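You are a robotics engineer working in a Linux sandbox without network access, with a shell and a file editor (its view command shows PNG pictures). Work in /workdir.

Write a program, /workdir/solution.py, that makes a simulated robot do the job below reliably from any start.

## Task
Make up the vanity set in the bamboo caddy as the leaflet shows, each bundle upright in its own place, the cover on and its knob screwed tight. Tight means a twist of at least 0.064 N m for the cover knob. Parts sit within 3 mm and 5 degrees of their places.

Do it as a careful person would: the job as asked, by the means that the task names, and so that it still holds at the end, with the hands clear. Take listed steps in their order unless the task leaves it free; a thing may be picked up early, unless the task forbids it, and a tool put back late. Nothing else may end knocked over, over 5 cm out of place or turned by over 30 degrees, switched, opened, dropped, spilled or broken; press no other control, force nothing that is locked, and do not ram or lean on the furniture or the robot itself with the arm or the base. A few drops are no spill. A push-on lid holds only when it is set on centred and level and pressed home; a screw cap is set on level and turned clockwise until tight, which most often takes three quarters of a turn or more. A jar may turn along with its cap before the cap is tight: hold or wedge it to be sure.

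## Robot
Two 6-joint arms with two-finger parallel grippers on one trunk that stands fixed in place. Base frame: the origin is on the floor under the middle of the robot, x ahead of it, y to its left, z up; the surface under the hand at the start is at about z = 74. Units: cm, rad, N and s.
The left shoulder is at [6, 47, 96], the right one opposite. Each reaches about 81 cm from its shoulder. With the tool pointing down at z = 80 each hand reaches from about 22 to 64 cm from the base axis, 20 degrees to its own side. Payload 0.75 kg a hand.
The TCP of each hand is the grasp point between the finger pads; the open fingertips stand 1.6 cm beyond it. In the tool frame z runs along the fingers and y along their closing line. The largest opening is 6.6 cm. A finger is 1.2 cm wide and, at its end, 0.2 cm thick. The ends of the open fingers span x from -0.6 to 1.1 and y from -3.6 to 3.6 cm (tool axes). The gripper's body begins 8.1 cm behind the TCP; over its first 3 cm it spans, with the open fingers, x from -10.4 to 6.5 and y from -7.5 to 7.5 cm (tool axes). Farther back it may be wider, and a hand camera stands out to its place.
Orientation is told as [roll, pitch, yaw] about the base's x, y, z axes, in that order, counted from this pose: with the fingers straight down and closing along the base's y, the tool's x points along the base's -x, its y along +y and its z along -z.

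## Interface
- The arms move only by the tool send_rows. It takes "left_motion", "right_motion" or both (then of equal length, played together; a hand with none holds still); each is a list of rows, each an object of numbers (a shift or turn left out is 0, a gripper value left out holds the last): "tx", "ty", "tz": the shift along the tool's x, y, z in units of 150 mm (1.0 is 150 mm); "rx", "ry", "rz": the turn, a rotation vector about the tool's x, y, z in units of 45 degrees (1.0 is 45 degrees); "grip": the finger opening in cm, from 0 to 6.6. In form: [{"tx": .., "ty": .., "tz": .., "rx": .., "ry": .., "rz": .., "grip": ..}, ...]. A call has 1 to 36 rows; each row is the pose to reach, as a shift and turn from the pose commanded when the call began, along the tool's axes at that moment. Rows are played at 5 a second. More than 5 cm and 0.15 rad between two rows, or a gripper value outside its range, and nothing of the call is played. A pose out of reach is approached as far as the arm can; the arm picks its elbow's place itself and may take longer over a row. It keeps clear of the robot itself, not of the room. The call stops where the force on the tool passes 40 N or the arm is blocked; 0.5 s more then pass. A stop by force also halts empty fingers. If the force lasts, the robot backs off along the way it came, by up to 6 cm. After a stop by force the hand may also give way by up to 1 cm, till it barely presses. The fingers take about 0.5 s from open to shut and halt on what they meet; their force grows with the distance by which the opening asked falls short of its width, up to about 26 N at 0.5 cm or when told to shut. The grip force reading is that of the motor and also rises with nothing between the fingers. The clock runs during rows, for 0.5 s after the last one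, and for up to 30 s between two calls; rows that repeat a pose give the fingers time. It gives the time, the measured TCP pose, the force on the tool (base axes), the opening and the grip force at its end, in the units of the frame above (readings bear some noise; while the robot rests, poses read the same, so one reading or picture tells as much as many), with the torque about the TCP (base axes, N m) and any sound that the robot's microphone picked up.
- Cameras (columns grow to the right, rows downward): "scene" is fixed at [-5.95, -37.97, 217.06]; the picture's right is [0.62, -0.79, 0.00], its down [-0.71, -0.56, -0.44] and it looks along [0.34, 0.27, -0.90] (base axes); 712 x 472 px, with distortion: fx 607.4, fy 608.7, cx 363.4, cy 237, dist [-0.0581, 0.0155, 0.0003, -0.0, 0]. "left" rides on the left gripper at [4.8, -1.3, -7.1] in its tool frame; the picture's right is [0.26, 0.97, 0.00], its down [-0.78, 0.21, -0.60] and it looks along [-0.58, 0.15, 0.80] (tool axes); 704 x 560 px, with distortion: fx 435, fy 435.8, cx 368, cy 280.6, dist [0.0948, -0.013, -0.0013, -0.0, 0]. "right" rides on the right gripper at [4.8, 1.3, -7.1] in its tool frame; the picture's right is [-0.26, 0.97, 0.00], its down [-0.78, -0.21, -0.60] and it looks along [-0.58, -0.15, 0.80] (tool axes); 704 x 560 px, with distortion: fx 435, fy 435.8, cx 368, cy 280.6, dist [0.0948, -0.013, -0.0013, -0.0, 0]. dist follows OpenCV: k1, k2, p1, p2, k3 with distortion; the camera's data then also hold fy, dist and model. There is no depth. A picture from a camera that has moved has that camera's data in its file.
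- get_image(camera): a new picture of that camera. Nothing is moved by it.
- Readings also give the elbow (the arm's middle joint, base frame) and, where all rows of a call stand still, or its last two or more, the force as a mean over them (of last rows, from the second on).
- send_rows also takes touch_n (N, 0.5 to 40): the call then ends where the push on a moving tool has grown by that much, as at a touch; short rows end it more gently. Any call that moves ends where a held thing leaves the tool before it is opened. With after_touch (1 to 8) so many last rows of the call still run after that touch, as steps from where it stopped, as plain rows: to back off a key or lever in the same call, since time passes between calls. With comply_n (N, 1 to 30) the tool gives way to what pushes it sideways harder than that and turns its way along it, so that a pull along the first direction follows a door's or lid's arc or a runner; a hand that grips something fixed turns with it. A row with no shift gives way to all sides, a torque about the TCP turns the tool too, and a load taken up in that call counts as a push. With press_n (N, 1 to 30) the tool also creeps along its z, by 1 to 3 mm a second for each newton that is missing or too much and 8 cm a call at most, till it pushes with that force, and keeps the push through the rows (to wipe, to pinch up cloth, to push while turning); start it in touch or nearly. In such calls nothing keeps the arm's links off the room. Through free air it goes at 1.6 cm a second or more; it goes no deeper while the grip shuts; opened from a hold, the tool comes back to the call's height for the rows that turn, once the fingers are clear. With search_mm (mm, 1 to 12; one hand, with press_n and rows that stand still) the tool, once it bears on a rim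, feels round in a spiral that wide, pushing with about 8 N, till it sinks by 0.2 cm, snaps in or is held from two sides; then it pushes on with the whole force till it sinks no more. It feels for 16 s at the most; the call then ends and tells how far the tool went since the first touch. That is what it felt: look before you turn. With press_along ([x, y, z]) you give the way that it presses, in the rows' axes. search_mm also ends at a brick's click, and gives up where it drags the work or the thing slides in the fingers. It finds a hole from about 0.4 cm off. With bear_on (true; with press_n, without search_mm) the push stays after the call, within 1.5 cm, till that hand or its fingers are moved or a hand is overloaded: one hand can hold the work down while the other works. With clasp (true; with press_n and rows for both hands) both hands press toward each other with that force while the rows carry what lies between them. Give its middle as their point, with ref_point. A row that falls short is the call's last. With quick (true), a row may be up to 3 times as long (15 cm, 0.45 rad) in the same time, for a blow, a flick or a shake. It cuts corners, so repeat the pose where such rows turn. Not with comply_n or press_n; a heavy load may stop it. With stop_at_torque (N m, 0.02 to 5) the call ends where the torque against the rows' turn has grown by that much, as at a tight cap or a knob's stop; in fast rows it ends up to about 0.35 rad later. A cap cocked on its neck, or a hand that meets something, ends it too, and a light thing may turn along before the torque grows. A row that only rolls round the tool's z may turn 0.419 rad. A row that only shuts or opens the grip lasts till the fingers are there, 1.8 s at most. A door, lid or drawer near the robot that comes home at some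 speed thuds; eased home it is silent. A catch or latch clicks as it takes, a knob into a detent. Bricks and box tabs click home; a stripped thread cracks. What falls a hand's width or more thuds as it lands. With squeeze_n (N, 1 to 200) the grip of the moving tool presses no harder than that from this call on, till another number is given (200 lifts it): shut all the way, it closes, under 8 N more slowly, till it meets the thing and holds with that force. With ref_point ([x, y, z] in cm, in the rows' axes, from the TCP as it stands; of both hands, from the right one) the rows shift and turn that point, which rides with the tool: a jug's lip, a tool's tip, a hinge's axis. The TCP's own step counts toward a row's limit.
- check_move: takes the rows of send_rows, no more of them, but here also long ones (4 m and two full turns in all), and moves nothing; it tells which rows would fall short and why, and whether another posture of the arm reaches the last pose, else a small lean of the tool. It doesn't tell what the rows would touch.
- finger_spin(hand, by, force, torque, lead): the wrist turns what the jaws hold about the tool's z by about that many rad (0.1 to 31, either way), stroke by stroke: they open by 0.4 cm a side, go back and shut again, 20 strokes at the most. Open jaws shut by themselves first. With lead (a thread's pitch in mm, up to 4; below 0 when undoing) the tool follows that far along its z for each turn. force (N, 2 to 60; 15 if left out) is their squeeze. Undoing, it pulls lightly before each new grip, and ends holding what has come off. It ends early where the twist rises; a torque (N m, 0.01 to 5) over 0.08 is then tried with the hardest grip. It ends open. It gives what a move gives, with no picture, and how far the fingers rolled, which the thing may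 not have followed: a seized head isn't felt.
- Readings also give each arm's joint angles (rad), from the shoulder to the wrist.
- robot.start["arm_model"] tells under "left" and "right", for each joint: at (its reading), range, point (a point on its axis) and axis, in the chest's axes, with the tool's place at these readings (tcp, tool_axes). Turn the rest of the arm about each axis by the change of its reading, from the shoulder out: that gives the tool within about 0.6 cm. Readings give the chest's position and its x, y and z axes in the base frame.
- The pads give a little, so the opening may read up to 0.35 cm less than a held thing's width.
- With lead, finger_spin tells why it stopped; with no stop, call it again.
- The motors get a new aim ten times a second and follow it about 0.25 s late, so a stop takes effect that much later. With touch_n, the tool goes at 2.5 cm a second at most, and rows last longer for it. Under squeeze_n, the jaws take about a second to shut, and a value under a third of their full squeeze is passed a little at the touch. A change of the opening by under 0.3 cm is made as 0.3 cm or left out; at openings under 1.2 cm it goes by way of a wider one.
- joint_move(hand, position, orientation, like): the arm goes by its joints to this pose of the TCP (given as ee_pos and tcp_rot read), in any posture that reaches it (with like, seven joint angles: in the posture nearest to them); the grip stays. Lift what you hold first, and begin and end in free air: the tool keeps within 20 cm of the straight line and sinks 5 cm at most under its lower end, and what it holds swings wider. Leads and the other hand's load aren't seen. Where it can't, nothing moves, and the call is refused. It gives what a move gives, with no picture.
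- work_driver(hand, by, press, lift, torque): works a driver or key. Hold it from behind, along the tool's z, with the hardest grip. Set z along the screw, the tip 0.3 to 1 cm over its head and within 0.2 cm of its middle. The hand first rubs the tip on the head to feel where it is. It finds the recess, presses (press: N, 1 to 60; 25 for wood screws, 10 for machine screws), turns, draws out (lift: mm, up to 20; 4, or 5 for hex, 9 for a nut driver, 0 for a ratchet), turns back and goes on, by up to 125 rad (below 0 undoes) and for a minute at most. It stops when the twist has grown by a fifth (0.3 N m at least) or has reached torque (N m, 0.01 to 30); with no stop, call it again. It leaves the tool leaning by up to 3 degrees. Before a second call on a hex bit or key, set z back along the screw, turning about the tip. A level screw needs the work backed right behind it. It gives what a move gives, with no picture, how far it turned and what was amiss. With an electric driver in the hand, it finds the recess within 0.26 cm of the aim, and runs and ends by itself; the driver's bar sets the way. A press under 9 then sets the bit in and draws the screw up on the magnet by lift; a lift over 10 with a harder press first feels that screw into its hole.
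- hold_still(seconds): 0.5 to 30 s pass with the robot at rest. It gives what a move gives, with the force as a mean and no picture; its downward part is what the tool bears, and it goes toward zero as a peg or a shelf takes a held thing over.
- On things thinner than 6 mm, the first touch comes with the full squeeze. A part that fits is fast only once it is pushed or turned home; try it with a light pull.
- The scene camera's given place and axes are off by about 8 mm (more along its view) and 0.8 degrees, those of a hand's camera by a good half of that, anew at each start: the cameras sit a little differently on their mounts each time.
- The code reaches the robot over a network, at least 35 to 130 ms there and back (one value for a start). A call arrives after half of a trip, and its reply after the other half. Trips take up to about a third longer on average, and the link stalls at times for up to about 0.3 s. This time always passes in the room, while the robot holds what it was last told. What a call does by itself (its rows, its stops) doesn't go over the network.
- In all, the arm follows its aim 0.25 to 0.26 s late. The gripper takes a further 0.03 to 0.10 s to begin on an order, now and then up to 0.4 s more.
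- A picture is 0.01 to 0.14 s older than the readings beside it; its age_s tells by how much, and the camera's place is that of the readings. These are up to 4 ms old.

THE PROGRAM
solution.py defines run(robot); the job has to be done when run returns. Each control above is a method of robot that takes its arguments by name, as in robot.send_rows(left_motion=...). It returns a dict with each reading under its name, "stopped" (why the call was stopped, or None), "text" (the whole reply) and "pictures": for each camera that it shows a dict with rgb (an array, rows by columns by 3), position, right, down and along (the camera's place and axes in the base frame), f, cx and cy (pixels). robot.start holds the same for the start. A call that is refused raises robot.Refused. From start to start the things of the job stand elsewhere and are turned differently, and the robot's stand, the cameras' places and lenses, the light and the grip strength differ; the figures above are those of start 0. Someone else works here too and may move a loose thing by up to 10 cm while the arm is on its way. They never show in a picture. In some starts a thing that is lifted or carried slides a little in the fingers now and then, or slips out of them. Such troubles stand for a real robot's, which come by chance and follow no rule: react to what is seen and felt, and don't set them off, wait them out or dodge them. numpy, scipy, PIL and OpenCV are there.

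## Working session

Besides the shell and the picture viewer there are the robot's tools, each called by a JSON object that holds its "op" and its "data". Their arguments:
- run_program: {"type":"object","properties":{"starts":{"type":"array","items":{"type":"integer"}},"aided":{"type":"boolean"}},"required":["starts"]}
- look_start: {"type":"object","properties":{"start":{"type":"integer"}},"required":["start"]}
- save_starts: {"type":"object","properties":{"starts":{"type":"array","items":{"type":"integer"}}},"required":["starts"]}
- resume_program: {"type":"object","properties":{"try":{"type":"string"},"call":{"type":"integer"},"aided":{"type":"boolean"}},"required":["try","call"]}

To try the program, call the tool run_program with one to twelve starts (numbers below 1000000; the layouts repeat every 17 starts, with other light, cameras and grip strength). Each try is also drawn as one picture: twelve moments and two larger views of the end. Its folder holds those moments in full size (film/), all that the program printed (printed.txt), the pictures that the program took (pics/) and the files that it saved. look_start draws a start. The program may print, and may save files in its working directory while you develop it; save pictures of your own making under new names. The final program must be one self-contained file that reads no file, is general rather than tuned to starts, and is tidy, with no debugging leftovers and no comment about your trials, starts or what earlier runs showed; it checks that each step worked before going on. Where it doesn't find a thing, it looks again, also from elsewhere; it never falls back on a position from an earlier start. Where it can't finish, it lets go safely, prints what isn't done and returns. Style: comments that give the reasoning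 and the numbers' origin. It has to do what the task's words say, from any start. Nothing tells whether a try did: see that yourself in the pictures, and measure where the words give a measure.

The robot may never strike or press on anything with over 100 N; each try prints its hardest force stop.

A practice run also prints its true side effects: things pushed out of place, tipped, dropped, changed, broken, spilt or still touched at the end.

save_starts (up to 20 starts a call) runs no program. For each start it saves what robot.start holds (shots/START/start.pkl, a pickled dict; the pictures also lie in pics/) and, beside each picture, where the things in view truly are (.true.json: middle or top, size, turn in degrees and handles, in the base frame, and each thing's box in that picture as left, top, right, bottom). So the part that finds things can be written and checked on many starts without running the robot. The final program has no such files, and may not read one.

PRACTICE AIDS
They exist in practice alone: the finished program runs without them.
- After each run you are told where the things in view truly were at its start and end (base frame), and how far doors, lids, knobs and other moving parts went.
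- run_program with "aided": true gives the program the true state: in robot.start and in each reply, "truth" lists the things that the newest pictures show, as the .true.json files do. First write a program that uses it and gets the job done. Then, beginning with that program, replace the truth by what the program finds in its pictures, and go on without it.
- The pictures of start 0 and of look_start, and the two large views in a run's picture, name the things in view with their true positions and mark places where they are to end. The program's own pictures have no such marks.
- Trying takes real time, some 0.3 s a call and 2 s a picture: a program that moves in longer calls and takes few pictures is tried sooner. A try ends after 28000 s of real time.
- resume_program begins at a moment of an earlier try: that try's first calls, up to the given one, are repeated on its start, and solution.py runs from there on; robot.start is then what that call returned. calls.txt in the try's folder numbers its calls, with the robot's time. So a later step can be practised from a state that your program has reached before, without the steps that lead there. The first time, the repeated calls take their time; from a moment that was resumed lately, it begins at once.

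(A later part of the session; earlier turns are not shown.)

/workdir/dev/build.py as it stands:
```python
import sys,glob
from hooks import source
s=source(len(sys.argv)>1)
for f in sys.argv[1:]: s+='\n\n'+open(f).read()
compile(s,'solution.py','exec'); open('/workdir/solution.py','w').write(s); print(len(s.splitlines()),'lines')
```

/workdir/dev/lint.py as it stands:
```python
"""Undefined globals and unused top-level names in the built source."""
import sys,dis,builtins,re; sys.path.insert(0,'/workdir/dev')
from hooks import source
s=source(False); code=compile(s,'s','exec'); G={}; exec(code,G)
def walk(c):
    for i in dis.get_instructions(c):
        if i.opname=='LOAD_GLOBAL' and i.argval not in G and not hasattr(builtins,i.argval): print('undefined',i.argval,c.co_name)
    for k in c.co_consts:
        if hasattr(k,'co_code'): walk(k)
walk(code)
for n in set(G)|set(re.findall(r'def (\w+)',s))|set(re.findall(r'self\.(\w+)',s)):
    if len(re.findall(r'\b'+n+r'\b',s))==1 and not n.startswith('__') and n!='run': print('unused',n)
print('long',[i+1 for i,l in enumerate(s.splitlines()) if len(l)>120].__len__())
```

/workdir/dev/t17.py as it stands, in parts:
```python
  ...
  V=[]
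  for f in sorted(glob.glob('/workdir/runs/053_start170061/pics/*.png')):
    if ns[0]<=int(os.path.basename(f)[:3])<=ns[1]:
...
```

```bash
cd /workdir; grep -v '^     #' runs/060_start170071/log.txt | cut -c1-220 | head -90
```

```text
== advance  #283 t484
== inspect  #283 t484
v001 #289 pink  ok0 B0.6 T136/0.43 B0.8 T94/0.57 d0.03/0 [-5.06  0.09  4.38] tilt(-0.0,-0.5) yaw -0.5 | true [-5.    0.06  4.3 ] tilt 0 yaw 127
v002 #289 pad s ok0 B0.6 T105/0.66 B0.8 T99/0.65 d0.03/0 [-0.12 -0.05  3.92] tilt(-0.5,-0.3) yaw 0.2 | true [-0.2  -0.09  4.  ] tilt 0 yaw 118
v003 #289 black ok0 B0.6 T64/0.44 B0.8 T160/0.31 d0.06/0 [ 4.94 -0.03  4.33] tilt(-0.2,-0.9) yaw 0.6 | true [ 4.9  -0.06  4.3 ] tilt 0 yaw 189
== advance  #289 t500
== plan knob #289 t500
  -> right 0.6 w2.75 20d 20d goal
== take knob #289 t500
v004 #291 knob ok0 B0.9 T158/0.87 d0.05/0 [ 15.31 -12.43   1.29] tilt(0.1,-0.0) yaw 17.8 | true [ 15.38 -12.32   1.3 ] tilt 0 yaw 182
v005 #293 knob ok0 B1.0 T150/0.92 d0.02/0 [ 15.33 -12.42   1.29] tilt(0.0,-0.2) yaw 17.7 | true [ 15.38 -12.32   1.3 ] tilt 0 yaw 182
== put knob #299 t519
== plan knob #299 t519
  -> right 0.3 w2.75 20d 20d goal
v006 #303 knob ok0 B0.8 T104/0.85 B0.7 T156/0.59 d0.07/1 [-0.1   0.25 13.14] tilt(0.2,0.4) yaw -45.2 | true [-0.08  0.3  13.1 ] tilt 0 yaw 119
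== start_knob knob #303 t530
!! test drop
== recover  #305 t535
== advance  #307 t539
== seek knob #307 t539
== locate knob #318 t563
  -> 0.52 [ 3.83  0.26 10.3 ] tilt(0.0,-0.0) yaw 74.5
== advance  #318 t563
== inspect  #318 t563
v007 #323 pink  ok1 B0.7 T134/0.60 B0.7 T154/0.44 d0.03/0 [-5.05  0.07  4.4 ] tilt(-0.1,-0.4) yaw -0.4 | true [-5.    0.06  4.3 ] tilt 0 yaw 127
v008 #323 pad s ok0 B0.7 T72/0.79 B0.7 T82/0.82 d0.03/0 [-0.14 -0.03  3.92] tilt(-0.1,-0.5) yaw 0.1 | true [-0.2  -0.09  4.  ] tilt 0 yaw 118
v009 #323 black ok0 B0.7 T151/0.36 B0.7 T121/0.33 d0.02/0 [ 4.95 -0.04  4.34] tilt(-0.3,-0.8) yaw 0.6 | true [ 4.9  -0.06  4.3 ] tilt 0 yaw 189
== advance  #323 t579
== plan knob #323 t579
  -> right 0.5 w2.75 20d 20d goal
== take knob #323 t579
v010 #326 knob ok0 B0.8 T166/0.84 d0.04/0 [ 3.87  0.24 10.31] tilt(-0.2,0.0) yaw -15.6 | true [ 3.82  0.3  10.3 ] tilt 0 yaw 119
v011 #328 knob ok0 B0.7 T172/0.77 d0.01/0 [ 3.87  0.24 10.32] tilt(-0.3,0.1) yaw -15.8 | true [ 3.82  0.3  10.3 ] tilt 0 yaw 119
== put knob #333 t600
== plan knob #333 t600
  -> right 0.3 w2.75 19d 20d goal
v012 #337 knob ok2 B0.8 T150/0.71 B0.7 T90/0.91 d0.20/1 [-0.02 -0.15 12.79] tilt(-0.2,0.4) yaw -45.2 | true [-0.01 -0.1  12.8 ] tilt 0 yaw 90
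== start_knob knob #337 t610
v013 #344 knob ok0 B0.8 T85/0.93 B0.6 T146/0.67 d0.01/0 [-0.04 -0.06 11.72] tilt(0.1,-0.2) yaw -44.9 | true [-0.1   0.01 11.8 ] tilt 1 yaw 90
WALK #349 cad0 z76.9 pin -0,1/40 blu -1,0/31 bla -1,-1/102 cover (81.5, 0)
v014 #351 knob ok0 B0.8 T82/0.87 B0.5 T161/0.62 d0.20/1 [-0.08 -0.03 10.93] tilt(0.2,-0.3) yaw -45.7 | true [-0.1   0.01 10.9 ] tilt 0 yaw 86
== seen_at_rest knob #354 t631
== advance  #354 t631
== seek cover #354 t631
== locate cover #365 t658
  -> 0.57 [-0.08 -0.06  6.05] tilt(0.0,0.0) yaw -0.2
== advance  #365 t658
== seek knob #365 t658
== locate knob #375 t689
  -> 0.49 [ 0.01 -0.04 10.91] tilt(0.7,1.1) yaw -16.6
== advance  #375 t689
!! ABORT
!! ['pin -0,1/40', 'blu -1,0/31', 'bla -1,-1/102']
!! calls 375 robot 689s real 389s cpu 25 {'send_rows': 332, 'get_image': 33}
```

```bash
cd /workdir; export OMP_NUM_THREADS=1 OPENBLAS_NUM_THREADS=1; cat dev/f2.sh; time dev/f2.sh 0 0 16 2>&1 | tail -25 | cut -c1-200
```

```text
#!/bin/bash
# f2.sh MODE from to : two fake runs side by side
export OMP_NUM_THREADS=1 OPENBLAS_NUM_THREADS=1; cd /workdir
python3 dev/fake.py $1 $(seq $2 2 $3) > /tmp/a.txt 2>&1 & python3 dev/fake.py $1 $(seq $(($2+1)) 2 $3) > /tmp/b.txt 2>&1; wait; cat /tmp/a.txt /tmp/b.txt
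0 r0,0,-0.2/30 | OK  [729s 15s]
2 l0,0,3.6/50 glide4.2 l0,0,-0.2/38 | OK  [780s 10s]
4 r0,0,3.6/35 glide3.0 r0,0,-0.2/30 | OK  [716s 8s]
6 l0,0,3.6/20 glide3.0 l0,0,-0.2/20 | OK  [756s 15s]
8 r0,0,-0.9/19 l0,0,-0.2/10 | OK  [803s 11s]
10 r0,0,-0.2/30 | OK  [738s 7s]
12 r0,0,3.6/50 glide4.2 r0,0,-0.2/30 | OK  [816s 11s]
14 l0,0,-0.9/10 l0,0,-0.2/0 | OK  [768s 17s]
16 r0,0,3.6/35 glide3.0 l0,0,-0.2/30 | OK  [752s 29s]
1 r0,0,3.6/50 glide4.2 l0,0,-0.2/30 | OK  [771s 9s]
3 l0,0,-0.2/38 | OK  [665s 5s]
5 l0,0,-0.2/30 | OK  [668s 5s]
7 r0,0,-0.2/38 | OK  [654s 5s]
9 r0,0,3.6/35 glide4.2 r0,0,-0.2/20 | OK  [812s 15s]
11 l0,0,-0.2/10 | OK  [666s 5s]
13 r0,0,-0.2/30 | OK  [670s 6s]
15 l0,0,-0.2/20 | OK  [670s 5s]
real	2m4.154s
user	2m59.829s
sys	0m0.297s
```

```bash
cd /workdir; export OMP_NUM_THREADS=1 OPENBLAS_NUM_THREADS=1; mkdir -p dev/bak/v060; cp src/* dev/bak/v060/; python3 dev/lint.py; python3 dev/build.py; grep -n -i 'truth\|pickle\|open(\|log(\|imwrite\|save' solution.py | head; awk 'length>120' solution.py | wc -l; sed -n 1,60p solution.py; cat dev/hooks.py
```

```text
long 0
2516 lines
453:        log = np.log(cv2.GaussianBlur(np.float32(self.rgb), (0, 0), blur) + self.floor)
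477:        colour = np.log(shade(material, normal, layers) + 8).reshape(3, -1, 3)
643:        patch = np.clip(60 * np.log(patch + picture.floor) - 90, 0, 255).astype(np.uint8)
700:    dark = -np.log(cv2.GaussianBlur(picture.smooth.mean(-1), (0, 0), 2) + picture.floor)
716:    light = np.log(picture.smooth.mean(-1) + picture.floor)
753:        colour = np.log(sample(cv2.blur(picture.smooth, (self.step, self.step)), pixels) + 3)
756:        expected = np.log(shade(material, normal, layers) + 3).reshape(colour.shape)
778:            fore = np.min([oddness(colour - np.log(PALETTE[kind] + 3), 0.09, 0.6, 0.35) for kind in kinds], 0)
0
"""Makes up the vanity set: two dividers, three bundles, the cover and its knob.

The arms' readings are off by more than the parts' clearances, so all is measured
against the board that carries the caddy. Each hand picture of the board refines
that arm's calibration, and each part is found by fitting its edges to pictures.
The next step always follows from where the parts were last seen, so a part that
is moved, slips or jams is simply found and taken again. Units: cm, rad, N.
"""

from collections import namedtuple
from contextlib import suppress
from copy import copy
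from functools import lru_cache
from itertools import product

import cv2
import numpy as np
from scipy.spatial import ConvexHull
from scipy.spatial.transform import Rotation


class Trouble(Exception):
    """A step did not go as planned; the job goes on from what is then seen."""


class Jam(Trouble):
    """A held part did not go in; it is lifted and tried again."""


# ---------------------------------------------------------------------------
# Poses. A pose is a 4x4 matrix; a twist is (shift in cm, rotation vector).
# ---------------------------------------------------------------------------

X, Y, Z = range(3)
UP = np.array([0.0, 0.0, 1.0])


def unit(v):
    v = np.asarray(v, float)
    return v / np.maximum(np.linalg.norm(v, axis=-1, keepdims=True), 1e-12)


def length(v):
    return np.linalg.norm(v, axis=-1)


def turn(vector):
    vector = np.array(vector, float)
    return cv2.Rodrigues(vector)[0] if vector.ndim == 1 else Rotation.from_rotvec(vector).as_matrix()


def turn_of(matrix):
    return Rotation.from_matrix(matrix).as_rotvec()


def swing(start, end):
    """The smallest rotation that takes one direction to another."""
    start, end = unit(start), unit(end)
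    return turn(unit(np.cross(start, end)) * np.arccos(np.clip(start @ end, -1, 1)))

import glob
def source(hooked=True):
    s=''.join(open(f).read() for f in sorted(glob.glob('/workdir/src/*.py')))
    for a,b in [("        self.support, self.count, self.merit = good.mean()","        self.good, self.found = good, edges; self.support, self.count, self.merit = good.mean()"),
                ("        best = max(sightings, key","        self.all_fits = sightings; best = self.last_fit = max(sightings, key"),
                ("\n    thing.place = found\n","\n    thing.place, thing.merit = found, best\n")]*hooked:
        assert s.count(a)==1,a
        s=s.replace(a,b)
    return s
```

{"op": "run_program", "data": {"starts": [170083,170084,170085,170086,170087,170088,170089,170090,170091,170092,170093,170094]}}

```text
start 170083: the program ran to its end; ended at 926 s after 443 calls; force stops 0; side effects: none; picture: runs/061_start170083/film.png
truly, at the start (base frame, cm): divider middle [44.9, -10.2, 78.5], turned -95.0 degrees; divider middle [44.4, -16.1, 78.5], turned -95.0 degrees; pink swab bundle middle [39.2, 27.9, 78.6], turned 125.0 degrees; blue banded pad stack middle [57.5, 18.0, 78.3], turned 56.0 degrees; black swab bundle middle [28.0, -2.2, 78.6], turned 149.0 degrees; clear cover middle [51.8, 4.2, 78.3], turned -95.0 degrees; cover knob middle [38.6, -11.1, 76.2], turned 171.0 degrees; bamboo caddy middle [41.4, 5.2, 76.9], turned -95.0 degrees; vanity set kitting board middle [42.4, 5.1, 75.2], turned -95.0 degrees
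truly, at the end (base frame, cm): divider middle [41.6, 7.7, 78.8], turned -96.0 degrees; divider middle [41.1, 2.7, 78.8], turned -96.0 degrees; pink swab bundle middle [41.9, 10.2, 79.2], turned -11.0 degrees; blue banded pad stack middle [41.3, 5.3, 78.9], turned -17.0 degrees; black swab bundle middle [40.8, 0.3, 79.2], turned -171.0 degrees; clear cover middle [41.4, 5.2, 81.5], turned -96.0 degrees; cover knob middle [41.4, 5.2, 85.2], turned 98.0 degrees
The vanity set is made up.

start 170084: the program ran to its end; ended at 1166 s after 552 calls; force stops 0; side effects: none; picture: runs/061_start170084/film.png
truly, at the start (base frame, cm): divider middle [47.7, -15.9, 78.5], turned -88.0 degrees; divider middle [47.9, -21.9, 78.5], turned -88.0 degrees; pink swab bundle middle [45.4, 13.4, 78.6], turned 73.0 degrees; blue banded pad stack middle [55.4, 13.3, 78.3], turned -99.0 degrees; black swab bundle middle [31.8, 15.0, 78.6], turned -109.0 degrees; clear cover middle [58.0, -5.9, 78.3], turned -82.0 degrees; cover knob middle [23.8, -17.0, 75.3], turned 61.0 degrees; bamboo caddy middle [42.2, -1.1, 76.9], turned -88.0 degrees; vanity set kitting board middle [43.2, -1.0, 75.2], turned -88.0 degrees
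truly, at the end (base frame, cm): divider middle [42.1, 1.4, 78.8], turned -89.0 degrees; divider middle [42.2, -3.6, 78.8], turned -88.0 degrees; pink swab bundle middle [42.1, 4.0, 79.2], turned -54.0 degrees; blue banded pad stack middle [42.2, -1.1, 78.9], turned -135.0 degrees; black swab bundle middle [42.3, -6.0, 79.2], turned -85.0 degrees; clear cover middle [42.2, -1.1, 81.5], turned -89.0 degrees; cover knob middle [42.2, -1.1, 85.2], turned 61.0 degrees
the left divider catches
The vanity set is made up.

start 170085: the program ran to its end; ended at 1066 s after 538 calls; force stops 0; side effects: none; picture: runs/061_start170085/film.png
truly, at the start (base frame, cm): divider middle [47.9, -21.4, 78.5], turned -95.0 degrees; divider middle [47.4, -27.4, 78.5], turned -95.0 degrees; pink swab bundle middle [46.9, 18.6, 78.6], turned 121.0 degrees; blue banded pad stack middle [62.0, -24.7, 76.3], turned 83.0 degrees; black swab bundle middle [35.3, -15.1, 78.6], turned -142.0 degrees; clear cover middle [58.0, -9.7, 78.3], turned 70.0 degrees; cover knob middle [41.5, 9.9, 76.2], turned -27.0 degrees; bamboo caddy middle [44.3, -6.1, 76.9], turned -95.0 degrees; vanity set kitting board middle [45.3, -6.1, 75.2], turned -95.0 degrees
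truly, at the end (base frame, cm): divider middle [44.4, -3.6, 78.8], turned -95.0 degrees; divider middle [44.0, -8.6, 78.8], turned 85.0 degrees; pink swab bundle middle [44.7, -1.2, 79.2], turned -26.0 degrees; blue banded pad stack middle [44.3, -6.2, 78.9], turned 163.0 degrees; black swab bundle middle [43.9, -11.0, 79.2], turned -102.0 degrees; clear cover middle [44.3, -6.0, 81.5], turned 84.0 degrees; cover knob middle [44.3, -6.0, 85.2], turned 58.0 degrees
the left divider catches
The vanity set is made up.

start 170086: the program ran to its end; ended at 1045 s after 533 calls; force stops 0; side effects: none; picture: runs/061_start170086/film.png
truly, at the start (base frame, cm): divider middle [54.2, -13.2, 78.5], turned -96.0 degrees; divider middle [53.5, -19.1, 78.5], turned -96.0 degrees; pink swab bundle middle [44.3, 18.2, 78.6], turned 120.0 degrees; blue banded pad stack middle [74.1, 18.7, 75.8], turned 85.0 degrees; black swab bundle middle [37.9, 10.5, 78.6], turned -63.0 degrees; clear cover middle [65.0, -7.1, 78.3], turned 89.0 degrees; cover knob middle [39.9, -15.6, 76.2], turned 145.0 degrees; bamboo caddy middle [50.9, 2.3, 76.9], turned -96.0 degrees; vanity set kitting board middle [51.9, 2.2, 75.2], turned -96.0 degrees
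truly, at the end (base frame, cm): divider middle [51.2, 4.8, 78.8], turned -97.0 degrees; divider middle [50.5, -0.2, 78.8], turned -97.0 degrees; pink swab bundle middle [51.6, 7.3, 79.2], turned 127.0 degrees; blue banded pad stack middle [51.0, 2.3, 78.9], turned 163.0 degrees; black swab bundle middle [50.3, -2.6, 79.2], turned -54.0 degrees; clear cover middle [50.9, 2.3, 81.5], turned 83.0 degrees; cover knob middle [50.9, 2.3, 85.2], turned -113.0 degrees
The vanity set is made up.

start 170087: the program ran to its end; ended at 1131 s after 543 calls; force stops 0; side effects: none; picture: runs/061_start170087/film.png
truly, at the start (base frame, cm): divider middle [58.0, -19.6, 78.5], turned -84.0 degrees; divider middle [58.6, -25.6, 78.5], turned -84.0 degrees; pink swab bundle middle [38.8, 0.9, 78.6], turned -151.0 degrees; blue banded pad stack middle [58.5, 13.4, 78.3], turned 99.0 degrees; black swab bundle middle [41.1, 12.7, 78.6], turned -176.0 degrees; clear cover middle [62.1, -0.2, 78.3], turned 76.0 degrees; cover knob middle [41.3, -13.0, 76.2], turned -64.0 degrees; bamboo caddy middle [51.5, -5.2, 76.9], turned -84.0 degrees; vanity set kitting board middle [52.5, -5.1, 75.2], turned -84.0 degrees
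truly, at the end (base frame, cm): divider middle [51.2, -2.7, 78.8], turned -84.0 degrees; divider middle [51.8, -7.7, 78.8], turned -84.0 degrees; pink swab bundle middle [51.1, -0.2, 79.2], turned 128.0 degrees; blue banded pad stack middle [51.6, -5.2, 78.9], turned -31.0 degrees; black swab bundle middle [51.9, -10.2, 79.2], turned -150.0 degrees; clear cover middle [51.5, -5.2, 81.5], turned -85.0 degrees; cover knob middle [51.5, -5.2, 85.2], turned 26.0 degrees
the right divider is not where it was
the pad stack is not where it was
The vanity set is made up.

start 170088: the program ran to its end; ended at 1031 s after 530 calls; force stops 0; side effects: none; picture: runs/061_start170088/film.png
truly, at the start (base frame, cm): divider middle [49.3, -13.7, 78.5], turned -87.0 degrees; divider middle [49.6, -19.7, 78.5], turned -87.0 degrees; pink swab bundle middle [30.6, 12.2, 78.6], turned 175.0 degrees; blue banded pad stack middle [57.4, 17.7, 78.3], turned 51.0 degrees; black swab bundle middle [46.4, 17.7, 78.6], turned -122.0 degrees; clear cover middle [53.9, 1.6, 78.3], turned -87.0 degrees; cover knob middle [31.9, -15.0, 76.2], turned 95.0 degrees; bamboo caddy middle [43.4, 1.0, 76.9], turned -87.0 degrees; vanity set kitting board middle [44.4, 1.1, 75.2], turned -87.0 degrees
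truly, at the end (base frame, cm): divider middle [43.3, 3.5, 78.8], turned -87.0 degrees; divider middle [43.6, -1.5, 78.8], turned -87.0 degrees; pink swab bundle middle [43.2, 6.1, 79.2], turned 75.0 degrees; blue banded pad stack middle [43.4, 1.1, 78.9], turned 26.0 degrees; black swab bundle middle [43.5, -3.9, 79.2], turned -77.0 degrees; clear cover middle [43.4, 1.1, 81.5], turned -88.0 degrees; cover knob middle [43.4, 1.1, 85.2], turned 27.0 degrees
the left divider catches
the left divider catches
The vanity set is made up.

start 170089: the program ran to its end; ended at 1211 s after 609 calls; force stops 0; side effects: none; picture: runs/061_start170089/film.png
truly, at the start (base frame, cm): divider middle [49.6, -22.0, 78.5], turned -94.0 degrees; divider middle [49.1, -27.9, 78.5], turned -94.0 degrees; pink swab bundle middle [43.6, 16.3, 78.6], turned 67.0 degrees; blue banded pad stack middle [57.1, 8.2, 78.3], turned 138.0 degrees; black swab bundle middle [32.2, -13.0, 78.6], turned -31.0 degrees; clear cover middle [60.6, -7.3, 78.3], turned -75.0 degrees; cover knob middle [34.3, -2.3, 76.2], turned -131.0 degrees; bamboo caddy middle [45.7, -6.6, 76.9], turned -94.0 degrees; vanity set kitting board middle [46.7, -6.7, 75.2], turned -94.0 degrees
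truly, at the end (base frame, cm): divider middle [45.9, -4.1, 78.8], turned -94.0 degrees; divider middle [45.5, -9.2, 78.8], turned 86.0 degrees; pink swab bundle middle [46.1, -1.8, 79.2], turned -23.0 degrees; blue banded pad stack middle [45.6, -6.6, 78.9], turned 106.0 degrees; black swab bundle middle [45.3, -11.7, 79.2], turned 130.0 degrees; clear cover middle [45.6, -6.7, 81.5], turned -95.0 degrees; cover knob middle [45.6, -6.7, 85.2], turned -22.0 degrees
The vanity set is made up.

start 170090: the program ran to its end; ended at 913 s after 451 calls; force stops 0; side effects: none; picture: runs/061_start170090/film.png
truly, at the start (base frame, cm): divider middle [51.0, -10.0, 78.5], turned -91.0 degrees; divider middle [50.9, -16.0, 78.5], turned -91.0 degrees; pink swab bundle middle [36.2, 0.3, 78.6], turned -135.0 degrees; blue banded pad stack middle [59.7, 25.1, 78.3], turned 17.0 degrees; black swab bundle middle [36.0, 29.6, 78.6], turned 80.0 degrees; clear cover middle [61.0, 8.4, 78.3], turned 123.0 degrees; cover knob middle [31.2, 23.2, 75.3], turned -15.0 degrees; bamboo caddy middle [46.2, 5.1, 76.9], turned -91.0 degrees; vanity set kitting board middle [47.2, 5.1, 75.2], turned -91.0 degrees
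truly, at the end (base frame, cm): divider middle [46.2, 7.7, 78.8], turned -91.0 degrees; divider middle [46.1, 2.6, 78.8], turned -91.0 degrees; pink swab bundle middle [46.5, 10.1, 79.2], turned -136.0 degrees; blue banded pad stack middle [46.3, 5.2, 78.9], turned -52.0 degrees; black swab bundle middle [46.1, 0.0, 79.2], turned -59.0 degrees; clear cover middle [46.2, 5.1, 81.5], turned 88.0 degrees; cover knob middle [46.2, 5.1, 85.2], turned 77.0 degrees
The vanity set is made up.

start 170091: the program ran to its end; ended at 1202 s after 645 calls; force stops 0; side effects: none; picture: runs/061_start170091/film.png
truly, at the start (base frame, cm): divider middle [49.3, -13.1, 78.5], turned -88.0 degrees; divider middle [49.5, -19.1, 78.5], turned -88.0 degrees; pink swab bundle middle [37.8, 36.3, 75.8], turned -174.0 degrees; blue banded pad stack middle [64.8, -1.7, 77.4], turned -84.0 degrees; black swab bundle middle [33.4, 19.7, 78.6], turned -41.0 degrees; clear cover middle [59.3, 11.5, 78.3], turned -115.0 degrees; cover knob middle [41.7, -22.4, 76.2], turned -21.0 degrees; bamboo caddy middle [43.8, 1.7, 76.9], turned -88.0 degrees; vanity set kitting board middle [44.8, 1.8, 75.2], turned -88.0 degrees
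truly, at the end (base frame, cm): divider middle [43.8, 4.3, 78.8], turned -88.0 degrees; divider middle [43.9, -0.7, 78.8], turned -88.0 degrees; pink swab bundle middle [43.7, 6.8, 79.2], turned 56.0 degrees; blue banded pad stack middle [43.9, 1.8, 78.9], turned 14.0 degrees; black swab bundle middle [43.9, -3.3, 79.2], turned -137.0 degrees; clear cover middle [43.8, 1.8, 81.5], turned -89.0 degrees; cover knob middle [43.8, 1.8, 85.2], turned 91.0 degrees
the left arm does not reach
The vanity set is made up.

start 170092: the program ran to its end; ended at 919 s after 463 calls; force stops 0; side effects: none; picture: runs/061_start170092/film.png
truly, at the start (base frame, cm): divider middle [49.5, -20.6, 78.5], turned -86.0 degrees; divider middle [49.9, -26.6, 78.5], turned -86.0 degrees; pink swab bundle middle [33.9, -0.9, 78.6], turned -73.0 degrees; blue banded pad stack middle [59.7, -19.0, 78.3], turned 70.0 degrees; black swab bundle middle [38.2, -21.5, 78.6], turned 96.0 degrees; clear cover middle [55.2, -1.7, 78.3], turned -94.0 degrees; cover knob middle [48.6, -31.4, 76.2], turned 12.0 degrees; bamboo caddy middle [43.6, -6.0, 76.9], turned -86.0 degrees; vanity set kitting board middle [44.6, -5.9, 75.2], turned -86.0 degrees
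truly, at the end (base frame, cm): divider middle [43.4, -3.5, 78.8], turned -87.0 degrees; divider middle [43.8, -8.4, 78.8], turned -87.0 degrees; pink swab bundle middle [43.4, -1.0, 79.2], turned -158.0 degrees; blue banded pad stack middle [43.6, -6.0, 78.9], turned 152.0 degrees; black swab bundle middle [43.9, -11.0, 79.2], turned 104.0 degrees; clear cover middle [43.6, -5.9, 81.5], turned -87.0 degrees; cover knob middle [43.6, -5.9, 85.2], turned 112.0 degrees
The vanity set is made up.

start 170093: the program ran to its end; ended at 1079 s after 529 calls; force stops 0; side effects: none; picture: runs/061_start170093/film.png
truly, at the start (base frame, cm): divider middle [52.2, -3.2, 78.5], turned -84.0 degrees; divider middle [52.8, -9.2, 78.5], turned -84.0 degrees; pink swab bundle middle [24.5, 19.5, 75.8], turned -86.0 degrees; blue banded pad stack middle [53.3, 45.7, 75.9], turned -172.0 degrees; black swab bundle middle [37.2, 6.6, 78.6], turned 40.0 degrees; clear cover middle [60.4, -15.2, 78.1], turned 180.0 degrees; cover knob middle [46.9, -6.5, 76.2], turned -137.0 degrees; bamboo caddy middle [45.7, 11.2, 76.9], turned -84.0 degrees; vanity set kitting board middle [46.7, 11.3, 75.2], turned -84.0 degrees; vanity set leaflet middle [79.2, 22.8, 87.3], turned -74.0 degrees
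truly, at the end (base frame, cm): divider middle [45.4, 13.7, 78.8], turned -84.0 degrees; divider middle [45.9, 8.7, 78.8], turned -84.0 degrees; pink swab bundle middle [45.1, 16.2, 79.2], turned 130.0 degrees; blue banded pad stack middle [45.5, 11.2, 78.9], turned 179.0 degrees; black swab bundle middle [46.1, 6.3, 79.2], turned -73.0 degrees; clear cover middle [45.7, 11.2, 81.5], turned -85.0 degrees; cover knob middle [45.7, 11.2, 85.2], turned 140.0 degrees; bamboo caddy middle [45.7, 11.3, 76.9], turned -84.0 degrees
the right divider catches
The vanity set is made up.

start 170094: the program ran to its end; ended at 1207 s after 615 calls; force stops 0; side effects: none; picture: runs/061_start170094/film.png
truly, at the start (base frame, cm): divider middle [55.9, -20.7, 78.5], turned -91.0 degrees; divider middle [55.8, -26.7, 78.5], turned -91.0 degrees; pink swab bundle middle [42.0, 1.2, 78.6], turned -118.0 degrees; blue banded pad stack middle [62.8, 12.1, 78.3], turned -87.0 degrees; black swab bundle middle [54.2, 20.5, 78.6], turned -91.0 degrees; clear cover middle [61.0, -9.5, 78.3], turned 99.0 degrees; cover knob middle [45.5, -17.3, 76.2], turned 13.0 degrees; bamboo caddy middle [51.2, -5.6, 76.9], turned -91.0 degrees; vanity set kitting board middle [52.2, -5.7, 75.2], turned -91.0 degrees
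truly, at the end (base frame, cm): divider middle [51.3, -3.1, 78.8], turned -91.0 degrees; divider middle [51.2, -8.1, 78.8], turned -91.0 degrees; pink swab bundle middle [51.4, -0.5, 79.2], turned -90.0 degrees; blue banded pad stack middle [51.1, -5.7, 78.9], turned -103.0 degrees; black swab bundle middle [51.0, -10.6, 79.2], turned -105.0 degrees; clear cover middle [51.2, -5.5, 81.5], turned 88.0 degrees; cover knob middle [51.2, -5.5, 85.2], turned -32.0 degrees
The vanity set is made up.
```

```bash
cd /workdir; cat dev/fin.py; ls runs/061_start170083; ls runs/061_start170083/film; cmp <(cat src/*.py) solution.py && echo same_as_src; cp solution.py dev/bak/solution_061.py; tail -12 runs/061_start170083/calls.txt | cut -c1-260
```

```text
import re,sys,glob,numpy as np
np.set_printoptions(precision=2,suppress=True,linewidth=200)
E=[];T=[];F=[]
for d in sorted(sum([glob.glob(f'/workdir/runs/{p}*') for p in sys.argv[1:]],[])):
    L=open(d+'/log.txt').read(); m=re.findall(r"'\w+ (-?\d+),(-?\d+)/",open(d+'/printed.txt').read())
    if len(m)<3 or 'made up' not in L: continue
    def est(part): return [10*(np.array(re.findall(nm+r'.* d[\d.]+/\d+ \[(.*?)\]',part)[-1].split(),float)[:2]-(x,0)) for nm,x in (('pink',-5),('pad s',0),('black',5))]
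    P=[p.split('== advance')[0] for p in L.split('== inspect')[1:]]
    E.append(est(P[-1])); F.append(est(P[-3])); T.append(np.array(m,float))
E,T,F=map(np.array,(E,T,F)); print(len(E))
for n,v in (('true',T),('est last',E),('est open',F),('last-true',E-T),('open-true',F-T),('last-open',E-F)): print(n,v.mean(0).ravel(),v.std(0).ravel())
calls.txt
film
film.png
pics
printed.txt
solution.py
00_0s.png
01_18s.png
02_57s.png
03_120s.png
04_176s.png
05_221s.png
06_311s.png
07_385s.png
08_529s.png
09_664s.png
10_867s.png
11_926s.png
same_as_src
432 900.2 s send_rows
433 903.0 s send_rows
434 903.9 s send_rows
435 905.3 s send_rows
436 908.6 s send_rows
437 908.8 s get_image
438 911.7 s send_rows
439 911.8 s get_image
440 916.3 s send_rows
441 920.5 s send_rows
442 920.7 s get_image
443 926.2 s send_rows
```

View /workdir/runs/061_start170093/film.png

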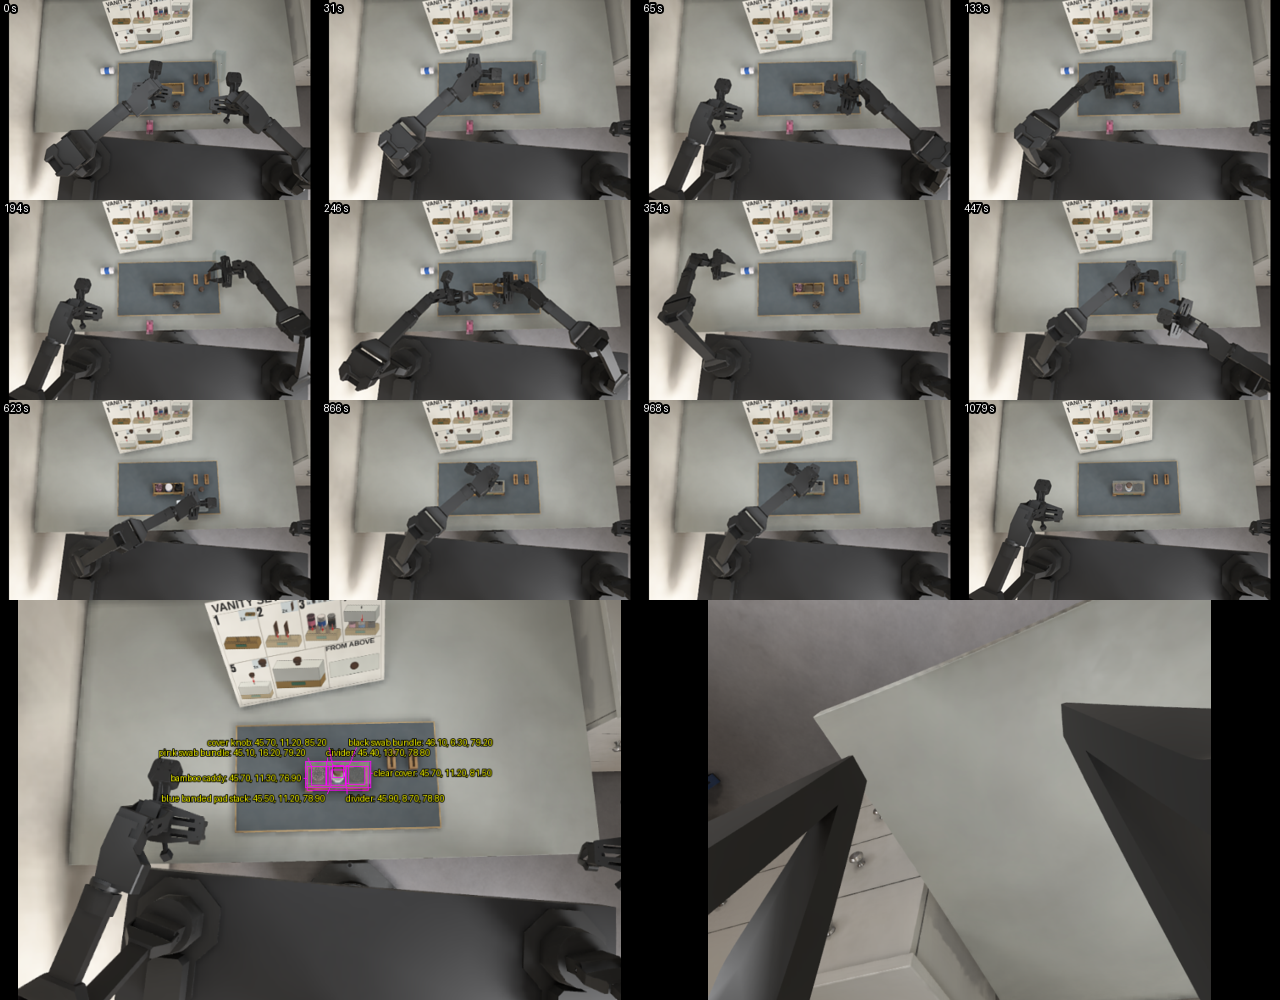

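```bash
cd /workdir; cat > /tmp/m.py <<'E'
import numpy as np
# start: caddy (x,y,yaw) ; end: div, div (x,y,yaw), pink, blue, black, cover (x,y,yaw), knob
D={83:((41.4,5.2,-95),[(41.6,7.7,-96),(41.1,2.7,-96),(41.9,10.2),(41.3,5.3),(40.8,.3),(41.4,5.2,-96),(41.4,5.2)]),
84:((42.2,-1.1,-88),[(42.1,1.4,-89),(42.2,-3.6,-88),(42.1,4.0),(42.2,-1.1),(42.3,-6.0),(42.2,-1.1,-89),(42.2,-1.1)]),
85:((44.3,-6.1,-95),[(44.4,-3.6,-95),(44.0,-8.6,85),(44.7,-1.2),(44.3,-6.2),(43.9,-11.0),(44.3,-6.0,84),(44.3,-6.0)]),
86:((50.9,2.3,-96),[(51.2,4.8,-97),(50.5,-.2,-97),(51.6,7.3),(51.0,2.3),(50.3,-2.6),(50.9,2.3,83),(50.9,2.3)]),
87:((51.5,-5.2,-84),[(51.2,-2.7,-84),(51.8,-7.7,-84),(51.1,-.2),(51.6,-5.2),(51.9,-10.2),(51.5,-5.2,-85),(51.5,-5.2)]),
88:((43.4,1.0,-87),[(43.3,3.5,-87),(43.6,-1.5,-87),(43.2,6.1),(43.4,1.1),(43.5,-3.9),(43.4,1.1,-88),(43.4,1.1)]),
89:((45.7,-6.6,-94),[(45.9,-4.1,-94),(45.5,-9.2,86),(46.1,-1.8),(45.6,-6.6),(45.3,-11.7),(45.6,-6.7,-95),(45.6,-6.7)]),
90:((46.2,5.1,-91),[(46.2,7.7,-91),(46.1,2.6,-91),(46.5,10.1),(46.3,5.2),(46.1,0),(46.2,5.1,88),(46.2,5.1)]),
91:((43.8,1.7,-88),[(43.8,4.3,-88),(43.9,-.7,-88),(43.7,6.8),(43.9,1.8),(43.9,-3.3),(43.8,1.8,-89),(43.8,1.8)]),
92:((43.6,-6.0,-86),[(43.4,-3.5,-87),(43.8,-8.4,-87),(43.4,-1.0),(43.6,-6.0),(43.9,-11.0),(43.6,-5.9,-87),(43.6,-5.9)]),
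93:((45.7,11.2,-84),[(45.4,13.7,-84),(45.9,8.7,-84),(45.1,16.2),(45.5,11.2),(46.1,6.3),(45.7,11.2,-85),(45.7,11.2)]),
94:((51.2,-5.6,-91),[(51.3,-3.1,-91),(51.2,-8.1,-91),(51.4,-.5),(51.1,-5.7),(51.0,-10.6),(51.2,-5.5,88),(51.2,-5.5)])}
G=(-2.5,2.5,-5,0,5,0,0)
for s,(c,E) in D.items():
    a=np.radians(c[2]); u=np.array([np.cos(a),np.sin(a)])
    off=[10*np.linalg.norm(np.array(e[:2])-c[:2]-g*u) for e,g in zip(E,G)]
    yaw=[abs((e[2]-c[2]+90)%180-90) for e in E if len(e)>2]
    print(170000+s,np.round(off,1),'max %.1f mm'%max(off),'yaw',max(yaw))
E
python3 /tmp/m.py; for d in runs/061_*; do echo $d $(ls $d/pics | grep png | tail -3); done; cat runs/061_*/printed.txt | sort | uniq -c
```

```text
170083 [0.2 0.8 0.7 1.4 1.8 0.  0. ] max 1.8 mm yaw 1
170084 [0.1 0.9 1.3 0.  1.2 0.  0. ] max 1.3 mm yaw 1
170085 [1.2 0.8 0.9 1.  0.9 1.  1. ] max 1.2 mm yaw 1
170086 [0.4 1.4 1.8 1.  1.1 0.  0. ] max 1.8 mm yaw 1
170087 [0.4 0.4 1.3 1.  1.3 0.  0. ] max 1.3 mm yaw 1
170088 [0.3 0.7 1.2 1.  1.9 1.  1. ] max 1.9 mm yaw 1
170089 [0.3 1.1 1.9 1.  1.2 1.4 1.4] max 1.9 mm yaw 1
170090 [1.1 0.6 2.1 1.4 1.  0.  0. ] max 2.1 mm yaw 1
170091 [1.3 1.  1.3 1.4 0.7 1.  1. ] max 1.4 mm yaw 1
170092 [0.3 1.  1.5 0.  0.5 1.  1. ] max 1.5 mm yaw 1
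170093 [0.4 0.6 0.8 2.  1.4 0.  0. ] max 2.0 mm yaw 1
170094 [0.6 0.4 1.5 1.4 1.1 1.  1. ] max 1.5 mm yaw 1
runs/061_start170083 484_left.png 486_left.png 490_right.png
runs/061_start170084 598_right.png 600_right.png 603_left.png
runs/061_start170085 582_right.png 584_right.png 587_left.png
runs/061_start170086 577_left.png 579_left.png 583_right.png
runs/061_start170087 589_right.png 591_right.png 594_left.png
runs/061_start170088 574_left.png 576_left.png 579_right.png
runs/061_start170089 655_left.png 657_left.png 660_right.png
runs/061_start170090 493_right.png 495_right.png 498_left.png
runs/061_start170091 692_left.png 694_left.png 697_right.png
runs/061_start170092 504_right.png 506_right.png 509_left.png
runs/061_start170093 572_left.png 574_left.png 577_right.png
runs/061_start170094 661_right.png 663_right.png 666_left.png
     12 The vanity set is made up.
      1 the left arm does not reach
      4 the left divider catches
      1 the pad stack is not where it was
      1 the right divider catches
      1 the right divider is not where it was
```

```bash
cd /workdir; grep -n '#' solution.py | grep -v -- '-----' | cut -c1-170
```

```text
31:# Poses. A pose is a 4x4 matrix; a twist is (shift in cm, rotation vector).
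131:# Shapes: unions of convex solids, which a ray caster can trace.
134:# Colours of upward faces in a hand camera's picture. Only their ratios are
135:# used, so exposure and colour cast drop out.
189:                # Long edges get their points more thinly, or they would outvote the rest.
201:        self.sharp = self.faces.prod(1).sum(1) < 0.9  # the others only stand for a round face
256:# The kit and the hand. Sizes are measured in the hand cameras' pictures.
257:#
258:# All places are given in the caddy's frame: the origin is on the mat under the
259:# caddy's middle, x runs along the caddy to the robot's right, y away from it.
263:MAT_HEIGHT = 74 - TABLE_TOP  # in the base frame
264:LEAFLET_HALF, LEAFLET_LEAN = np.array([21.0, 14.85, 0.1]), np.radians(60)  # an A3 card on a stand
268:THREAD, PITCH = 0.6, 0.1  # how far the knob sinks as it is screwed on, in all and in one turn
334:STUD.edges = []  # it mirrors light and dark, so it is sought as a patch
343:    # Each edge is traced once: the top's outline, and the corners of the long walls.
366:        finger.edges = [edge for edge in finger.edges if min(edge[:2]) < 4]  # they go on at the back
384:# Fitting a shape's edges to a picture.
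390:    padded = np.zeros((-(-len(flat) // 1024) * 1024, 2), np.float32)  # remap limits a side's length
408:        # Added before colours are divided, so that grain in dark places stays small.
481:        # Behind an edge of the same material it is shadowed, by about a third.
487:        # Shadows make brightness less telling than hue (Fisher's weighting).
493:        # Points that crowd together in the picture say the same, so one of them is enough.
556:        # A rough outline is sought in a picture so coarse that it looks smooth.
592:            # The next draws stay wide in the directions that the picture says little about.
606:            # Neighbours share their errors: 60 points at most count as independent, at 0.5 px each.
628:    GRAIN = 0.04  # cm a pixel in the patch
656:# Searching pictures for what may be anywhere.
759:        # The mat sets the white balance. The table's and the paper's own tints are taken as they show.
772:            # Clear plastic lightens the mat by about a quarter, and tints light things green by 6 %.
814:        # In some lights only the top of the clear cover shows.
829:# An arm: where its hand truly is, and how to get it somewhere.
832:# Each joint's axis and its place on the link before, as arm_model tells them.
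836:# The joints' ranges, less the errors of their readings. The elbow stays 0.3 rad
837:# short of straight and the wrist 0.3 rad from its singular pose.
842:# The fingers' inner faces fall back from their tips, so they bear on their last centimetres.
886:    PRIOR = spread_of([2, 2, 0.8], [0.012, 0.012, 0.025],       # stand, as the scene camera tells it
887:                      [0.04, 0.015, 0.015, 0.08, 0.04, 0.05],    # joints
888:                      [0.08] * 3, [0.004] * 3,                   # fingers
889:                      [0.45] * 3, [0.007] * 3)                   # camera
890:    JOINT_NOISE = 0.0006  # rad; the readings come in steps of 0.0015
942:                # Sights from other postures count less, so what the model lacks stays local.
967:    # The same move, made again and again, scatters by this much at the tool (cm, rad) and in each joint.
989:        doubt *= max(1, miss @ np.linalg.solve(doubt, miss) / 20)  # a touch, not friction
1005:    # N m for a radian between command and reading, from pushing on the mat.
1030:        # The third of the seven readings is a blank; the left arm counts its rolls the other way.
1058:                # The robot now takes the measured pose for its command, so the lag counts from here.
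1062:                # The command now stands where the row fell short, which is not told.
1085:            # A joint keeps its command until it has to move by more than the readings' error.
1150:# Keeping clear: the arm as balls, all else as boxes and cylinders.
1182:ANYWHERE = block((-50, 50), (-25, 30), (-2, 7.5))  # where a part may stand that is not found
1183:BACK_OF_TABLE = block((-50, 50), (26, 60), (-2, 26))  # likewise for the leaflet
1184:TRUNK_BLOCK = block((-40, 17.5), (-65, 65), (0, 83.8))  # in the base frame, as check_move outlines it
1185:BODY = Blocks([TRUNK_BLOCK] + [(pose((6, 47 * a, 92)), np.array([8, 8, 10]), True) for a in SIDES])  # with shoulders
1238:            tools[1:4, 2, 3] = end[2, 3] + 1.2  # over the knob
1245:# What the robot knows of the table, and how it looks at it.
1257:        self.bearer = self.cap = None  # once they are screwed together: the knob's cover, and the cover's knob
1320:                trust = 0.02  # its edges lie in bands 3 mm wide, and it is chance which side of them shows
1335:        if self.studs:  # the cover's faint edges are met by chance twice as often
1351:        # The leaflet shows the bundles in this order from the left, each in the middle of its third.
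1384:        # Once the search is narrow, fewer edges will do: the caddy has play in its blocks, so not all agree.
1407:        # A search can be lured to a neighbour's stronger edges, so it has to explain more than staying does.
1436:        # The robot guards its body by its own readings, so it has to be clear by those as well.
1445:        # The fingers stand 6 cm out from the balls, on either hand.
1465:        elif arm.load:  # it may slide down on the way
1473:        if path is None:  # a narrower way will do at half the speed
1488:# Looking around.
1507:    # The fingers hide the picture's lower third, so the target is put above its middle.
1545:    merit += np.minimum(np.abs(sights @ holder.tool[:3, 1]), 0.5)  # a swing in the grip shows along its axis
1586:    if thing.kind == "cover":  # upside down, it leans on its stud by 0.37 rad
1596:    # A divider may also lean across a third of the caddy, or be cocked in a holder's mouth. Then its end shows.
1641:        # The part's own direction that points up; a round part may have rolled.
1643:        for up in (up, up * {"cover": (-1, -1, 1), "knob": 1}.get(thing.kind, -1)):  # its symmetry
1673:        # Only round parts can rest on the caddy's floor. Its shade passes for dark ones, so it gets one guess only.
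1680:    # A part's edges score 0.3 to 0.6 where it is, and under 0.25 on other things.
1690:        thing.hint, thing.place = found, None  # worth a closer look
1695:    # It rests level, unless it fits clearly better leaning on something.
1707:        if arm.model:  # the arm may have hidden the board the last time
1757:                # The caddy has 0.8 mm of play on the board, and it is the places in the caddy that count.
1772:# Choosing an arm and a grasp that serve both where a part is and where it goes.
1775:# tool is its pose in the part's frame, and pad the point of the tool that bears on the part.
1778:STOP_COST = 2.0  # of setting a part down on the way: as much as two grasps that lean by 45 degrees
1779:HOVER = 7.5      # cm before a grasp, from where the camera sees the whole part
1785:    # Each hold: the height on the part, the point of the tool, leans, width, opening, cost.
1786:    # Shallow ones cost more, since a part may slide in the fingers.
1799:        # Its walls fix the hand's heading. Its stud does not, so by that it is reached farther out.
1802:        # Fallen over, it is taken near an end, from whichever side is up, and stood on its other end.
1845:                  + ramp((tools @ arm.model.mount)[..., 2, 2], -0.5, 0.1)  # the camera should see the board
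1904:        yaws = {"bundle": (6, 1), "cover": (12, 6), "knob": (12, 1)}[thing.kind][int(rest[2, 2] > 0.5)]  # that differ
1949:    # Held by its stud or its end, the cover cannot be pressed home.
1965:            # Short ways are better, and a lying part may roll.
1989:# Taking a part, carrying it and setting it down.
1992:SQUEEZE = {"divider": 22, "bundle": 10, "cover": 20, "knob": 10}  # N
2013:    best, needed = None, 0.22 if by_stud(thing.grasp) else 0.32  # a hidden stud leaves only the faint edges
2017:        # By chance alone a wide search meets up to 0.1 more of the edges.
2036:    needed = 0.32 if thing is cell.cover else 0.2  # half of an outline can be lost against the dark beyond the table
2037:    # The last aim is taken with the fingertips just short of the part.
2071:    rise = 0.3 if thing.kind == "divider" else 0.08  # it alone can hang in its place
2096:        # A divider that lies flat is so low that the fingertips have to slide on the ground.
2179:    # At this lean the high corner meets the rim when the low one is 0.85 cm deep.
2181:    # It passes the far wall only while the divider bears on the near one, which a sway would undo.
2186:    # The fingertips have to stay over the rim. If it is held too low for that, it glides the rest of its way.
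2202:    # It shifts by up to 3 mm as the hand opens, so it is set down until it stands well. A third of a shift recurs.
2206:        # Dragged over the floor it would swing in the grip, so the last aim is a hair above it.
2224:    # The caddy tips easily across its length, so the cover sways less that way.
2274:        # It may sit in the hand otherwise than before, so where it goes is chosen anew.
2297:# Screwing the knob on. It lies too far out for the hand to stand upright over
2298:# it, so the leaning hand swings around it, lets go and swings back.
2301:TIGHT = 0.07  # N m; a tenth over what is asked, and the stop comes later than told
2363:    # The pads carry 0.009 N m for each N of squeeze: at 7 N they slip before it is tight, at 18 N well after.
2365:        # Two stops tell that it is tight. The joints' friction can feign one, so those that come early count half.
2372:        stroke(0.6, 16)  # after a stop the hand jerks back, so the last twist is one without a stop
2387:# The job.
2399:    # Dividers and cover are held by their fit. The bundles stand free, and get less leeway while they can be reached.
2468:        inspect(cell)  # a jolt can shift the bundles, even while the knob is screwed on
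2483:        with suppress(Trouble):  # the touch ends it
2502:    # The job takes 13 to 20 steps. It is given up when the same trouble keeps coming back.
```

```bash
cd /workdir; python3 - <<'E'
import glob,cv2,numpy as np
T=[]
for d in sorted(glob.glob('runs/061_*')):
    f=sorted(glob.glob(d+'/pics/*.png'))[-1]; im=cv2.imread(f)[30:420,110:630]
    im=cv2.resize(im,(400,300),interpolation=cv2.INTER_AREA); cv2.putText(im,d[-6:],(4,16),0,.55,(0,255,255),1); T.append(im)
cv2.imwrite('/tmp/ends.png',np.vstack([np.hstack(T[i:i+4]) for i in (0,4,8)]))
S=sorted(glob.glob('runs/061_start170087/pics/*scene.png')); print(S)
T=[]
for f in S[:4]:
    im=cv2.imread(f); h,w=im.shape[:2]; im=cv2.resize(im,(712,472)); cv2.putText(im,f[-13:],(4,16),0,.55,(0,255,255),1); T.append(im)
while len(T)<4: T.append(T[0]*0)
cv2.imwrite('/tmp/s87.png',np.vstack([np.hstack(T[:2]),np.hstack(T[2:])]))
E
```

```text
['runs/061_start170087/pics/000_scene.png', 'runs/061_start170087/pics/004_scene.png', 'runs/061_start170087/pics/005_scene.png', 'runs/061_start170087/pics/097_scene.png', 'runs/061_start170087/pics/204_scene.png']
```

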